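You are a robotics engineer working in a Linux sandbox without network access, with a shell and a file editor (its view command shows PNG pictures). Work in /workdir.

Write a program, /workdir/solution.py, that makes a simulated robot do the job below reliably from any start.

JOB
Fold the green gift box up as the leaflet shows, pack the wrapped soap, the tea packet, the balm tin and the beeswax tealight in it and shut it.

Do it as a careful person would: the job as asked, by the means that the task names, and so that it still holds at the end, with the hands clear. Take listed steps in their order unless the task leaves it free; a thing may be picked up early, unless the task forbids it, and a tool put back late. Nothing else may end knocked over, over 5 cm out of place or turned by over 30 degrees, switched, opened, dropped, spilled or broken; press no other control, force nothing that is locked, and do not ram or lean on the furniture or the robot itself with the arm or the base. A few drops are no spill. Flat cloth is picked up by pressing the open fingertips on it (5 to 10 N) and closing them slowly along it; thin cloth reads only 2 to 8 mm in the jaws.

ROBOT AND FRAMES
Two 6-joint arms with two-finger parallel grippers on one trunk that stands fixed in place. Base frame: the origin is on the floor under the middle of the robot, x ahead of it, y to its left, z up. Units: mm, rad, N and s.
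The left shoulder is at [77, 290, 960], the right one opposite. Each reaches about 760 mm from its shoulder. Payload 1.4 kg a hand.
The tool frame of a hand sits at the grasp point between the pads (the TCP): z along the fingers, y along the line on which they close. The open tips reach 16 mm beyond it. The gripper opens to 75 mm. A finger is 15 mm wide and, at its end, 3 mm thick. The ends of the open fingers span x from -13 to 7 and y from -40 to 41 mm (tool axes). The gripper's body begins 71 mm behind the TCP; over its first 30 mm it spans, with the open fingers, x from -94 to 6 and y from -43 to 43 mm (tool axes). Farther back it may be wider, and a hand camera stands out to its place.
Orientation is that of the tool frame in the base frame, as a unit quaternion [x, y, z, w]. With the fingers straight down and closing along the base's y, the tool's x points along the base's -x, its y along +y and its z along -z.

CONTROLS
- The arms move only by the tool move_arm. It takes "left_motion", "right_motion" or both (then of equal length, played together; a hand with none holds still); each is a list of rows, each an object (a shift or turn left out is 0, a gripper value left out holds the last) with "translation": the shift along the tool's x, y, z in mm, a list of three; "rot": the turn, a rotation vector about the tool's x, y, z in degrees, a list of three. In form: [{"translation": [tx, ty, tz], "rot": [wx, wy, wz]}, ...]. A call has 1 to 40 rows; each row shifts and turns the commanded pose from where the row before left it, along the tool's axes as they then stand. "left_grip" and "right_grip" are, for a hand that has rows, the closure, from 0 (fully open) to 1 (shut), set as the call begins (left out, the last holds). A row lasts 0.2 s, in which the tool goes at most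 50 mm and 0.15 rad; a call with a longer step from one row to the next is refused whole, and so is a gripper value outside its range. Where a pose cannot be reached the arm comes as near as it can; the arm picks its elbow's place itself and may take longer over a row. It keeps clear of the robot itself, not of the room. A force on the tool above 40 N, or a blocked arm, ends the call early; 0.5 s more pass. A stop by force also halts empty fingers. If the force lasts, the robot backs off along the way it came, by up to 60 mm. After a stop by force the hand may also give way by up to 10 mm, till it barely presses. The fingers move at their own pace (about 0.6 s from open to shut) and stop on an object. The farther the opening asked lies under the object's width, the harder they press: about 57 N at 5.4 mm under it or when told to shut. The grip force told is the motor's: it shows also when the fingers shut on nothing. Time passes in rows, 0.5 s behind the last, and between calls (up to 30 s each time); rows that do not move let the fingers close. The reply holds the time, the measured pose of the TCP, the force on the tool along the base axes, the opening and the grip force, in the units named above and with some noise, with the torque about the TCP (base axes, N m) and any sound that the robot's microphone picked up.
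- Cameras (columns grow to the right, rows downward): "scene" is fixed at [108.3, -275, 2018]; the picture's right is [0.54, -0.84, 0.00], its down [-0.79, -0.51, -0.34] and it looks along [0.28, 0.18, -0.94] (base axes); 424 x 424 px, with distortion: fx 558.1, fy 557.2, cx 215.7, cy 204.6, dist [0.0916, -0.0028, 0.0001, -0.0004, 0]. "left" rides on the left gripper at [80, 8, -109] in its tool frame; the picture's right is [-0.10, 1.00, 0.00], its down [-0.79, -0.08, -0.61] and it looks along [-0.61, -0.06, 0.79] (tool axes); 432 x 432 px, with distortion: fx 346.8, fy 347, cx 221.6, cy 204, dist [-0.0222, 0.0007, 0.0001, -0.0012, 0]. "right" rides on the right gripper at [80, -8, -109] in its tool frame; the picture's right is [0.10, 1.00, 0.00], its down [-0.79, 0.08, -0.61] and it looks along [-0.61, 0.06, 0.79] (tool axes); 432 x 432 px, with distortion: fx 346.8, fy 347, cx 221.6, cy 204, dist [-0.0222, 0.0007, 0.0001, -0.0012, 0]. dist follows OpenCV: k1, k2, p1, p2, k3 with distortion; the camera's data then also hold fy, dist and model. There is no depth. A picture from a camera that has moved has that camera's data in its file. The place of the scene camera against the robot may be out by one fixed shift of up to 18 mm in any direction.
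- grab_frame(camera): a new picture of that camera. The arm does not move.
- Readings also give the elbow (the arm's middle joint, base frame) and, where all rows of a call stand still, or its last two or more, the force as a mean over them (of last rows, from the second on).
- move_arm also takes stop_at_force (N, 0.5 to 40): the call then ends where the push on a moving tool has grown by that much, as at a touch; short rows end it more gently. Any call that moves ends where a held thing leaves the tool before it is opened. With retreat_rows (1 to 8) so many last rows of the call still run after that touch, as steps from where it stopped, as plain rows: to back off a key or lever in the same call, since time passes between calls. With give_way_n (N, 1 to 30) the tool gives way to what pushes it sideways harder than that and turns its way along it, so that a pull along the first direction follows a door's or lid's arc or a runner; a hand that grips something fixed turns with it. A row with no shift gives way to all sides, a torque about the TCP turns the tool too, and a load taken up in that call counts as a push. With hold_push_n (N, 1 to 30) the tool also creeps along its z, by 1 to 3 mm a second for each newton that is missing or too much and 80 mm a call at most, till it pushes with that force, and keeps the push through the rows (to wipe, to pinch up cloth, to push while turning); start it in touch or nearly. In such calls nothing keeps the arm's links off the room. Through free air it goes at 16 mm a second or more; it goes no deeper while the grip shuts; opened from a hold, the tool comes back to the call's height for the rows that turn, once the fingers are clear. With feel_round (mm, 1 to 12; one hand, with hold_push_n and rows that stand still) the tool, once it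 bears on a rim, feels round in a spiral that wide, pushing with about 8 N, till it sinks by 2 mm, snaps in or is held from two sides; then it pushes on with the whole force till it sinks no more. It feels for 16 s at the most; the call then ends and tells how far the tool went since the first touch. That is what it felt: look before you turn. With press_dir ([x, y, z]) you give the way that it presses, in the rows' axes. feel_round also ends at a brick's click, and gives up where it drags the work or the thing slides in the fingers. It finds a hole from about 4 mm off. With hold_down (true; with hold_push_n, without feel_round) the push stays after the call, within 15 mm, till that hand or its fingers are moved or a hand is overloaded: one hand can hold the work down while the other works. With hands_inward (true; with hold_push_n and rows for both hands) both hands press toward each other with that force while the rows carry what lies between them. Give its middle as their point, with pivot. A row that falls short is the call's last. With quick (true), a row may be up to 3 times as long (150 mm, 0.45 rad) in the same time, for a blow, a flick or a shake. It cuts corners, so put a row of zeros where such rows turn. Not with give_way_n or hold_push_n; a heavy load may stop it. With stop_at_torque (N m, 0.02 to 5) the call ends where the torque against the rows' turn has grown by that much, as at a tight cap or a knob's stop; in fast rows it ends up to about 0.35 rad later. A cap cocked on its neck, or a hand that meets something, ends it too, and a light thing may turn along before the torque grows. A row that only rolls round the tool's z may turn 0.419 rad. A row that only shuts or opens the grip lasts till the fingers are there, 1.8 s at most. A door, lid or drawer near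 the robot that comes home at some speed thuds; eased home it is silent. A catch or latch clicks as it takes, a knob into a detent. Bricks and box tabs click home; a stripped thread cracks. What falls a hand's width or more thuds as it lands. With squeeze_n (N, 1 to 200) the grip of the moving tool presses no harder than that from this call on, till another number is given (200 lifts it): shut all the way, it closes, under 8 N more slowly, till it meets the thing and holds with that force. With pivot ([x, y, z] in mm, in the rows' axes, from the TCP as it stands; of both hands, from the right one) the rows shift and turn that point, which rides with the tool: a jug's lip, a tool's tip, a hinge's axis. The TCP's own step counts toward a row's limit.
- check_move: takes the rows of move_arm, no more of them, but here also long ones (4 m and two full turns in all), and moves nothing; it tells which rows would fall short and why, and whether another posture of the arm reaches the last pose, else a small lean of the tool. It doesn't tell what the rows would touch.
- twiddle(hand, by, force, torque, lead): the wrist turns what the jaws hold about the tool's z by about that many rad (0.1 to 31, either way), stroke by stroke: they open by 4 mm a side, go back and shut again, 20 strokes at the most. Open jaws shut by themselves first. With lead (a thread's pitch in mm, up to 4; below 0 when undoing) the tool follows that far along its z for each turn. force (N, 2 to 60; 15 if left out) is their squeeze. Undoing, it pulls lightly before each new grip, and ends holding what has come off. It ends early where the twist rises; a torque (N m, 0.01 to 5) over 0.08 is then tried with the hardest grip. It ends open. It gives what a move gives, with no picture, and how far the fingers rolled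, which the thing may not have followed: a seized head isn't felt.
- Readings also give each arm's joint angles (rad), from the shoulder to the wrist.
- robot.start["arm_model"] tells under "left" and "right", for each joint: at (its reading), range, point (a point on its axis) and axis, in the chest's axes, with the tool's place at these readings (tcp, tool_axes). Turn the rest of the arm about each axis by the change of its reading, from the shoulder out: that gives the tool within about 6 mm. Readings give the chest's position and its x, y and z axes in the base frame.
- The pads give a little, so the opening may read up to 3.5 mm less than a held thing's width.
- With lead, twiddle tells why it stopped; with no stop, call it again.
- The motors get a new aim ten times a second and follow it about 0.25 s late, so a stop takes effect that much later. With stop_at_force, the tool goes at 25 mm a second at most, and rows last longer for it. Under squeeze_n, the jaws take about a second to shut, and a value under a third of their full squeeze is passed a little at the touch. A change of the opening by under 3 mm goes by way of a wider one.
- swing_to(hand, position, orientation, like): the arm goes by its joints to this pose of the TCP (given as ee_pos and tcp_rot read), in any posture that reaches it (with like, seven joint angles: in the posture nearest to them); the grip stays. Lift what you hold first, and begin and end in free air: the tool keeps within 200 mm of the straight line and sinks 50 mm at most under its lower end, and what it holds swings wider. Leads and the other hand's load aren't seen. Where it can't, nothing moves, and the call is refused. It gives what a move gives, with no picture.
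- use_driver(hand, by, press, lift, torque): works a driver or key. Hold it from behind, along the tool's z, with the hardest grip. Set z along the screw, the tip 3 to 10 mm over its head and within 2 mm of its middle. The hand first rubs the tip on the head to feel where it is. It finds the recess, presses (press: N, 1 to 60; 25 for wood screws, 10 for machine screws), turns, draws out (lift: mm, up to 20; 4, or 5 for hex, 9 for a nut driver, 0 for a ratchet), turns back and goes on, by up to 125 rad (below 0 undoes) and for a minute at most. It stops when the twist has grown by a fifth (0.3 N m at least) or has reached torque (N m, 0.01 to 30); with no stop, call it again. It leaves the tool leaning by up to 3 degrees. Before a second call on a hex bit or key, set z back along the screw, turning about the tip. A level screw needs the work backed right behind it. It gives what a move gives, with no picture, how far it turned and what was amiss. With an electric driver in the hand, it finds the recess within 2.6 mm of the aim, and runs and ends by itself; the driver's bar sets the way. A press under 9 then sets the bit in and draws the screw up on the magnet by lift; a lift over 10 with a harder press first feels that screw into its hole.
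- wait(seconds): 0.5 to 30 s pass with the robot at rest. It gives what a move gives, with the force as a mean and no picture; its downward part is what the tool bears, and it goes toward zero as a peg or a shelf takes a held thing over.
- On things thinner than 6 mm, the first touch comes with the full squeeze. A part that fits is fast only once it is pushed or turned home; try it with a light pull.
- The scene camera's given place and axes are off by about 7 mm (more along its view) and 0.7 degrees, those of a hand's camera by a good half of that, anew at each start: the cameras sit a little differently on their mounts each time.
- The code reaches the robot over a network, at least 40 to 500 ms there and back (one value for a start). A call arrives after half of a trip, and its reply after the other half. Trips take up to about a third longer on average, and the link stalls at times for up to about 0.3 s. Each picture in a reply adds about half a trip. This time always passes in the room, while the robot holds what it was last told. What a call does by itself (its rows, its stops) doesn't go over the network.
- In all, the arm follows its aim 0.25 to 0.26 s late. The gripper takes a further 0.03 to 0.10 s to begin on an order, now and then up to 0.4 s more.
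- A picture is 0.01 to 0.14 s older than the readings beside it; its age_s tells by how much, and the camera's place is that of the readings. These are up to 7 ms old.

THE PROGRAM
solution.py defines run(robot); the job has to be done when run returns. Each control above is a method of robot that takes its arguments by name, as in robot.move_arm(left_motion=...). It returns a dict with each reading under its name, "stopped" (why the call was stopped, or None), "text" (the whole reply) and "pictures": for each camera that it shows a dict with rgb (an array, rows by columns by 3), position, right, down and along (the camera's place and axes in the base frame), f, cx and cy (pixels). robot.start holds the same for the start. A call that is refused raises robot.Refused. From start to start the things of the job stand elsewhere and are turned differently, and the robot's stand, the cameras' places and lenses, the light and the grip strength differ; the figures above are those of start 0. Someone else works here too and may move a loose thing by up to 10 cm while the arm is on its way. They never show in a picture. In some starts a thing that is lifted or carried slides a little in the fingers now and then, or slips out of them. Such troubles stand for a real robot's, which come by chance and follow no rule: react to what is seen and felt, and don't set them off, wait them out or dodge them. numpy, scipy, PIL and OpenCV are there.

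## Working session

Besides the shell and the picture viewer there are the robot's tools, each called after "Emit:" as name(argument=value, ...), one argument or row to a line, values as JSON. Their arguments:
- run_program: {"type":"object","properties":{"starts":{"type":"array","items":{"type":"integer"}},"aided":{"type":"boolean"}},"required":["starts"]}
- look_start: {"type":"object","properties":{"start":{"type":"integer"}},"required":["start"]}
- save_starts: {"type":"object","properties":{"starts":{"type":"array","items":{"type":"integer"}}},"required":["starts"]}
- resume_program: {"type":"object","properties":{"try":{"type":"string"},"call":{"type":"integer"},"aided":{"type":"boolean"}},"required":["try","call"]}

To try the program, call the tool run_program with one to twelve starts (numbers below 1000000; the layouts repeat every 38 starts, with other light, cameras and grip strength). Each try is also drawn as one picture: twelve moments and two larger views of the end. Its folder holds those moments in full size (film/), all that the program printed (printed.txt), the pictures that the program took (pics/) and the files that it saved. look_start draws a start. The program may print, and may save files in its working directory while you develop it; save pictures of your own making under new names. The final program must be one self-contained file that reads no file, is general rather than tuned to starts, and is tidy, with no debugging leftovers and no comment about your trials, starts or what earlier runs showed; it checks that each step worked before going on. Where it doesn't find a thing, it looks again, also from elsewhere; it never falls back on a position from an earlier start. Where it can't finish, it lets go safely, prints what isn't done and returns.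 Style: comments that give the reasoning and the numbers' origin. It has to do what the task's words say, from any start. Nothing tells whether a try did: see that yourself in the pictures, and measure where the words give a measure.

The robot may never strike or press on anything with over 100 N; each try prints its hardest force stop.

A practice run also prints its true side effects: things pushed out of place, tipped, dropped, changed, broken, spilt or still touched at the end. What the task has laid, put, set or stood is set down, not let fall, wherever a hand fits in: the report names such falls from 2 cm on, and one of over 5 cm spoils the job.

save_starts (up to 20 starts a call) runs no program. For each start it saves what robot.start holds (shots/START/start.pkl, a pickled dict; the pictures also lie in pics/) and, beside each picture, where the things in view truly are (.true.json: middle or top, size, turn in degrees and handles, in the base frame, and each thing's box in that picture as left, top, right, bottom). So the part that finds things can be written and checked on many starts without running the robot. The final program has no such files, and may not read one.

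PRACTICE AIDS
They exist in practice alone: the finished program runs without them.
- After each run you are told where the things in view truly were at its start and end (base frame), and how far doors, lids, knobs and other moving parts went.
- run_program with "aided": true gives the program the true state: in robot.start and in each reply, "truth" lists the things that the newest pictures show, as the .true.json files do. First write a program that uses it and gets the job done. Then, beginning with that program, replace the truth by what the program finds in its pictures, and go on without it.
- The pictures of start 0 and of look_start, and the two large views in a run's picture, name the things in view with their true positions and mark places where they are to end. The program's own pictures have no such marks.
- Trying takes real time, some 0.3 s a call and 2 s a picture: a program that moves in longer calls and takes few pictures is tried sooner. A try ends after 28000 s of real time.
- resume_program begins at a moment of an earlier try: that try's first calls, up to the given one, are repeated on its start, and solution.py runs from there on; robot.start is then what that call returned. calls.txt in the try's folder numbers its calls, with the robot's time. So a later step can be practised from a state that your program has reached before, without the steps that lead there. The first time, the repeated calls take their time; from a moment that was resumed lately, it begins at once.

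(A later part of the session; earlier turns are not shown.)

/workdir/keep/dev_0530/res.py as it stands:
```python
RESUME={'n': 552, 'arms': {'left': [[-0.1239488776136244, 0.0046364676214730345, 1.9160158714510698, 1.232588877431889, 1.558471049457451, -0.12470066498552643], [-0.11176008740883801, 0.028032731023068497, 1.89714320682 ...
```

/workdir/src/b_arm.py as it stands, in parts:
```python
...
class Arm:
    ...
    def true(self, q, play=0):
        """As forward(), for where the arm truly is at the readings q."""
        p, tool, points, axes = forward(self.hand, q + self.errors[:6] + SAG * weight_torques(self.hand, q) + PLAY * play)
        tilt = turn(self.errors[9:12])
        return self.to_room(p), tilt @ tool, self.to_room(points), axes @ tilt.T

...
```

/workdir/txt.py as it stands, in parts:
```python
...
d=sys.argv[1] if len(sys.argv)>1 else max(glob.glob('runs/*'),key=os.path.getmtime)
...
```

View /tmp/maps.png

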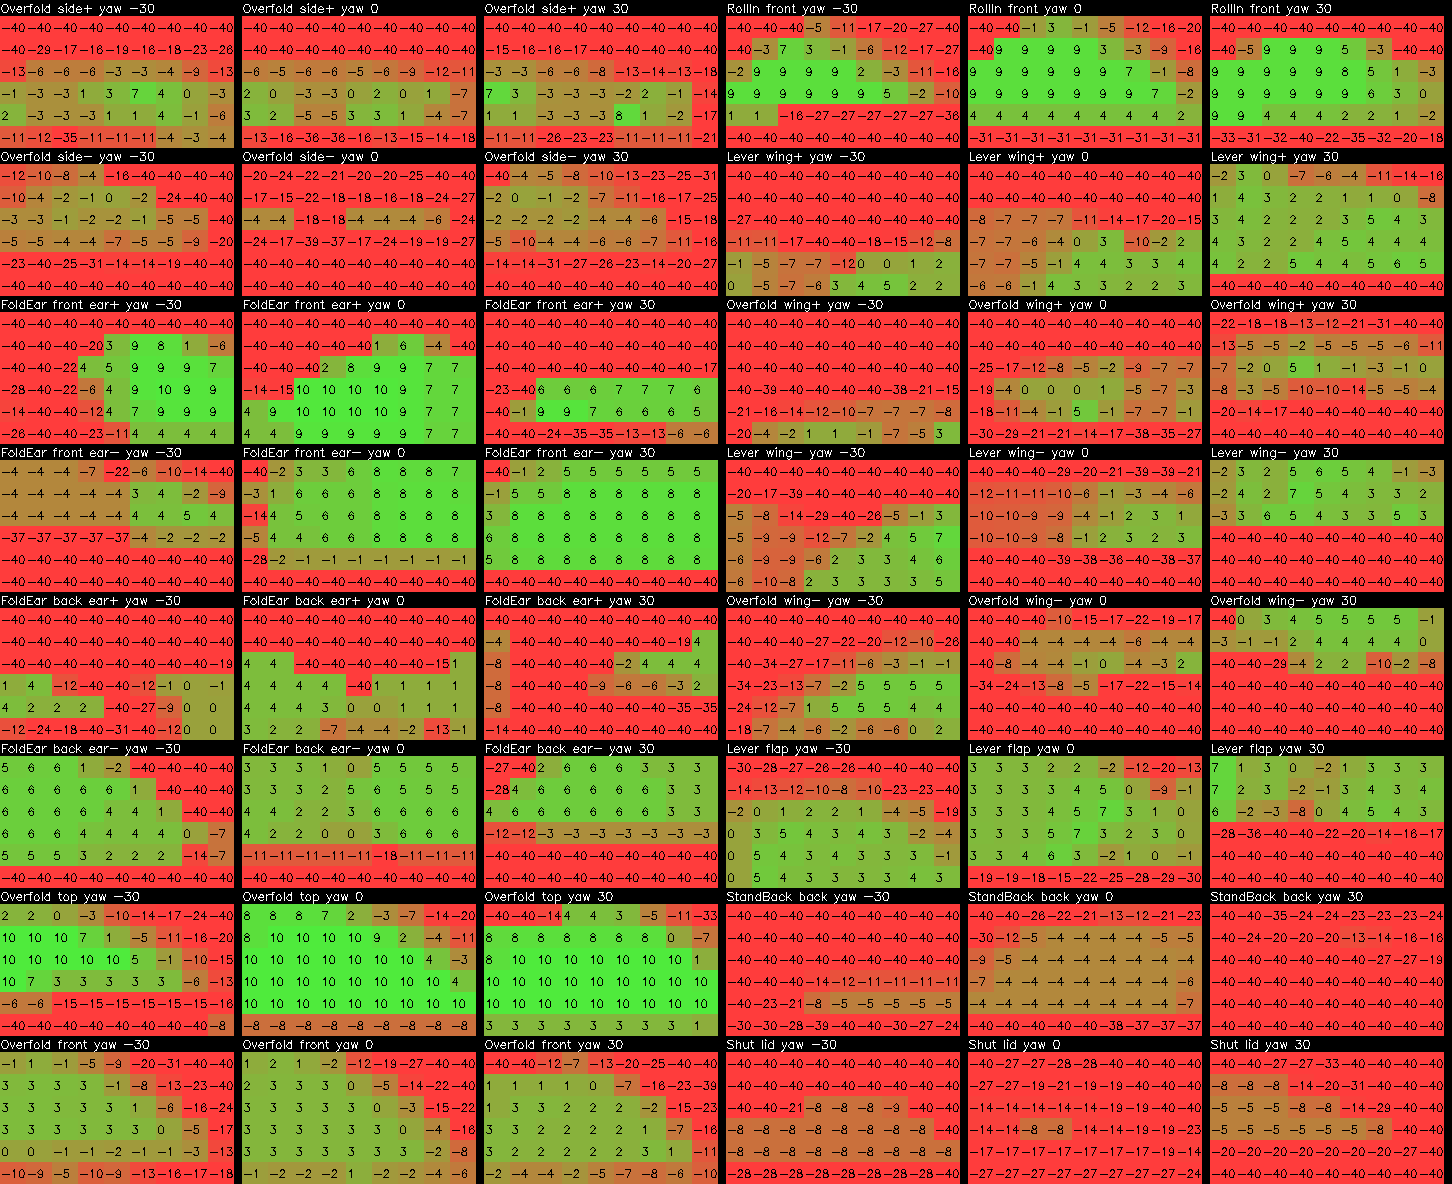

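```bash
cd /workdir; cat res.py; cat txt.py; grep -n "def angs" -B2 -A14 dev/*.py | head -60; grep -n "def know" -A16 dev/*.py | head -40; grep -n "def save" -A12 dev/*.py; head -20 runs/054_start24/calls.txt; ls runs/054_start24; python3 -c "
import json;d=json.load(open('shots/19/pics/000_scene.true.json'));print(type(d));
for t in (d if isinstance(d,list) else d['things']): print(t)" | cut -c1-330 | head -30
```

```text
import sys,pickle
if len(sys.argv)<2: open('/workdir/dev/res.py','w').write('RESUME=None\n');sys.exit()
exec(open('/workdir/dev/kin.py').read());import cv2;exec(open('/workdir/dev/model.py').read())
L=pickle.load(open(f'/workdir/runs/{sys.argv[1]}/log.pkl','rb'));n=int(sys.argv[2])
i=[k for k,l in enumerate(L) if l['n']==n][0];l=L[i];p,yaw,ang=l['box']
for m in L[max(0,i-3):i+2]:
    if m['n']<=n or m['tag'].startswith('grab'):
        for t in m['r'].get('truth',[]):
            k=t['name'].replace('green gift box ','')
            if k in TRUE: ang[TRUE[k]]=t['now']
            if t['name']=='green gift box': p,yaw=t['centre'],t['yaw']
ang.update(eval(sys.argv[3]) if len(sys.argv)>3 else {})
open('/workdir/dev/res.py','w').write('RESUME=%r\n'%dict(n=n,arms=l['arms'],box=(p,float(yaw),{k:float(v) for k,v in ang.items()})))
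pickle.dump(l['r'],open('/tmp/resume.pkl','wb'));print(l['tag'],p,yaw,{k:round(v) for k,v in ang.items() if abs(v)>2})
import pickle,sys,glob,os
d=sys.argv[1] if len(sys.argv)>1 else max(glob.glob('runs/*'),key=os.path.getmtime)
L=pickle.load(open(d+'/log.pkl','rb'));n=0
for i,l in enumerate(L):
    x=[s for s in l['r']['text'].split('\n') if not s.startswith(('t:','left_','right_','chest','left joints allow','right joints allow'))]
    if x and l['tag']=='move' and n<12: print(i+1,x);n+=1
dev/rig.py-183-    def save(s): pickle.dump(s.log,open('log.pkl','wb'))
dev/rig.py-184-    def T(s): return {TRUE.get(n,n):t for t in s.last['truth'] for n in[t['name'].replace('green gift box ','')]}
dev/rig.py:185:    def angs(s,*names):
dev/rig.py-186-        T=s.T();return ' '.join('%s %s'%(n,T[n]['now']) for n in (names or PANELS) if n in T and (names or abs(T[n]['now'])>1.5))
dev/rig.py-187-    def know(s,*cams):
dev/rig.py-188-        for c in cams or ('scene',):
dev/rig.py-189-            s.grab(c);T=s.T();b=T.get('green gift box')
dev/rig.py-190-            if b: s.box.place(b['centre'],b['yaw'])
dev/rig.py-191-            s.box.ang.update({TRUE[n]:t['now'] for l in s.log[-3:] for t in l['r'].get('truth',[]) for n in[t['name'].replace('green gift box ','')] if n in TRUE})
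dev/rig.py-192-        print(s.n,'box',s.box.p[:2],s.box.yaw,b and b['tilt'],' '.join('%s %.0f'%(n,a) for n,a in s.box.ang.items() if abs(a)>1.5))
dev/rig.py:187:    def know(s,*cams):
dev/rig.py-188-        for c in cams or ('scene',):
dev/rig.py-189-            s.grab(c);T=s.T();b=T.get('green gift box')
dev/rig.py-190-            if b: s.box.place(b['centre'],b['yaw'])
dev/rig.py-191-            s.box.ang.update({TRUE[n]:t['now'] for l in s.log[-3:] for t in l['r'].get('truth',[]) for n in[t['name'].replace('green gift box ','')] if n in TRUE})
dev/rig.py-192-        print(s.n,'box',s.box.p[:2],s.box.yaw,b and b['tilt'],' '.join('%s %.0f'%(n,a) for n,a in s.box.ang.items() if abs(a)>1.5))
dev/bot0.py:34:    def save(s): pickle.dump(s.log,open('log.pkl','wb'))
dev/bot0.py-35-def down(pitch=0,yaw=0,roll=0):
dev/bot0.py-36-    return Rz(yaw*D)@Ry(np.pi-pitch*D)@Rz(roll*D)
--
dev/bot1.py:97:    def save(s): pickle.dump(s.log,open('log.pkl','wb'))
dev/bot1.py-98-def truth(r): return {t['name'].replace('green gift box ',''):t for t in r['truth']}
dev/bot1.py-99-def down(pitch=0,yaw=0,roll=0):
dev/bot1.py-100-    return Rz(yaw*D)@Ry(np.pi-pitch*D)@Rz(roll*D)
dev/bot1.py-101-def look(h,tgt,dist,az,el,roll=0):
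dev/bot1.py-102-    """camera looks at tgt from direction az/el"""
dev/bot1.py-103-    d=np.array([np.cos(el*D)*np.cos(az*D),np.cos(el*D)*np.sin(az*D),-np.sin(el*D)])
dev/bot1.py-104-    R=tool_R(d,[0,0,-1] if el<80 else [-np.cos(az*D),-np.sin(az*D),0])@Rz(roll*D)@Ry(27*D)
dev/bot1.py-105-    return np.array(tgt)-d*dist-R@CAMP[h],R
dev/bot1.py-106-class Box:
dev/bot1.py-107-    def __init__(s,p,yaw): s.p=np.array([p[0],p[1],730.]);s.yaw=yaw;s.R=Rz(yaw*D)
dev/bot1.py-108-    def __getitem__(s,i): return (s.p,s.R)[i]
dev/bot1.py-109-    def tip(s,t,pitch,az,roll,off=(0,0,16),F=None):
--
dev/rig.py:183:    def save(s): pickle.dump(s.log,open('log.pkl','wb'))
dev/rig.py-184-    def T(s): return {TRUE.get(n,n):t for t in s.last['truth'] for n in[t['name'].replace('green gift box ','')]}
dev/rig.py-185-    def angs(s,*names):
dev/rig.py-186-        T=s.T();return ' '.join('%s %s'%(n,T[n]['now']) for n in (names or PANELS) if n in T and (names or abs(T[n]['now'])>1.5))
dev/rig.py-187-    def know(s,*cams):
dev/rig.py-188-        for c in cams or ('scene',):
dev/rig.py-189-            s.grab(c);T=s.T();b=T.get('green gift box')
dev/rig.py-190-            if b: s.box.place(b['centre'],b['yaw'])
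dev/rig.py-191-            s.box.ang.update({TRUE[n]:t['now'] for l in s.log[-3:] for t in l['r'].get('truth',[]) for n in[t['name'].replace('green gift box ','')] if n in TRUE})
dev/rig.py-192-        print(s.n,'box',s.box.p[:2],s.box.yaw,b and b['tilt'],' '.join('%s %.0f'%(n,a) for n,a in s.box.ang.items() if abs(a)>1.5))
1 2.1 s move_arm
2 3.8 s move_arm
3 8.8 s move_arm
4 8.9 s grab_frame
5 16.5 s move_arm
6 16.7 s grab_frame
7 19.8 s move_arm
8 19.9 s grab_frame
9 25.1 s move_arm
10 25.2 s grab_frame
11 33.2 s move_arm
12 33.4 s grab_frame
13 40.7 s move_arm
14 40.8 s grab_frame
15 48.3 s move_arm
16 48.4 s grab_frame
17 56.6 s move_arm
18 56.7 s grab_frame
19 63.3 s move_arm
20 63.4 s grab_frame
calls.txt
film
film.png
log.pkl
pics
printed.txt
solution.py
<class 'dict'>
{'name': 'green gift box', 'centre': [396.0, -121.0, 731.0], 'size': [173.0, 138.0, 3.0], 'yaw': 9.0, 'tilt': 0, 'foot_top_z': [730.0, 733.0], 'box': [186, 234, 330, 327]}
{'name': 'wrapped soap', 'centre': [287.0, 224.0, 739.0], 'size': [60.0, 40.0, 18.0], 'yaw': -91.0, 'tilt': 0, 'foot_top_z': [730.0, 748.0], 'box': [123, 161, 149, 186]}
{'name': 'green gift box inside', 'top': [395.0, -120.0, 733.0], 'size': [146.0, 101.0], 'yaw': 9.0}
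{'name': 'tea packet', 'centre': [340.0, 333.0, 739.0], 'size': [60.0, 44.0, 18.0], 'yaw': -2.0, 'tilt': 0, 'foot_top_z': [730.0, 748.0], 'box': [133, 136, 141, 153]}
{'name': 'balm tin', 'centre': [415.0, 407.0, 739.0], 'size': [50.0, 50.0, 18.0], 'yaw': -110.0, 'tilt': 0, 'foot_top_z': [730.0, 748.0]}
{'name': 'beeswax tealight', 'centre': [462.0, 180.0, 738.0], 'size': [39.0, 39.0, 16.0], 'yaw': -125.0, 'tilt': 0, 'foot_top_z': [730.0, 746.0], 'box': [217, 159, 237, 176]}
{'name': 'green gift box left back ear', 'centre': [272.0, -47.0, 731.0], 'handles': [[278.0, -24.0, 731.0]], 'moves': 'turns', 'axis': [0.99, 0.15, 0.0], 'pivot': [275.0, -74.0, 731.0], 'now': 0.0, 'shut_open': [90.0, 0.0], 'box': [151, 248, 185, 279]}
{'name': 'green gift box left lid wing', 'centre': [268.0, 46.0, 731.0], 'handles': [[252.0, 55.0, 731.0]], 'moves': 'turns', 'axis': [-0.15, 0.99, 0.0], 'pivot': [286.0, 46.0, 731.0], 'now': 0.0, 'shut_open': [90.0, 0.0], 'box': [128, 210, 174, 249]}
{'name': 'green gift box lid flap', 'centre': [354.0, 142.0, 731.0], 'handles': [[352.0, 154.0, 731.0]], 'moves': 'turns', 'axis': [0.99, 0.15, 0.0], 'pivot': [358.0, 122.0, 731.0], 'now': 0.0, 'shut_open': [90.0, 0.0], 'box': [145, 176, 222, 208]}
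{'name': 'green gift box back wall', 'centre': [381.0, -29.0, 731.0], 'moves': 'turns', 'axis': [0.99, 0.15, 0.0], 'pivot': [385.0, -53.0, 731.0], 'now': -0.0, 'shut_open': [90.0, 0.0], 'box': [173, 219, 277, 268]}
{'name': 'green gift box lid', 'centre': [367.0, 59.0, 731.0], 'moves': 'turns', 'axis': [0.99, 0.15, 0.0], 'pivot': [377.0, -5.0, 731.0], 'now': -0.0, 'shut_open': [90.0, 0.0], 'box': [145, 184, 260, 249]}
{'name': 'green gift box left side', 'centre': [286.0, -139.0, 731.0], 'moves': 'turns', 'axis': [-0.15, 0.99, 0.0], 'pivot': [310.0, -135.0, 731.0], 'now': 0.0, 'shut_open': [90.0, 0.0], 'box': [158, 269, 229, 340]}
{'name': 'green gift box right lid wing', 'centre': [466.0, 77.0, 731.0], 'handles': [[479.0, 91.0, 731.0]], 'moves': 'turns', 'axis': [0.15, -0.99, 0.0], 'pivot': [448.0, 71.0, 731.0], 'now': 0.0, 'shut_open': [90.0, 0.0], 'box': [226, 184, 265, 218]}
{'name': 'green gift box left front ear', 'centre': [301.0, -232.0, 731.0], 'handles': [[314.0, -253.0, 731.0]], 'moves': 'turns', 'axis': [-0.99, -0.15, 0.0], 'pivot': [295.0, -204.0, 731.0], 'now': -0.0, 'shut_open': [90.0, 0.0], 'box': [200, 326, 250, 369]}
{'name': 'green gift box right back ear', 'centre': [491.0, -12.0, 731.0], 'handles': [[483.0, 8.0, 731.0]], 'moves': 'turns', 'axis': [0.99, 0.15, 0.0], 'pivot': [496.0, -39.0, 731.0], 'now': 0.0, 'shut_open': [90.0, 0.0], 'box': [262, 211, 301, 234]}
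{'name': 'mould tube', 'centre': [302.0, 520.0, 772.0], 'size': [35.0, 35.0, 85.0], 'yaw': -90.0, 'tilt': 0, 'foot_top_z': [730.0, 815.0], 'box': [102, 75, 122, 116]}
```

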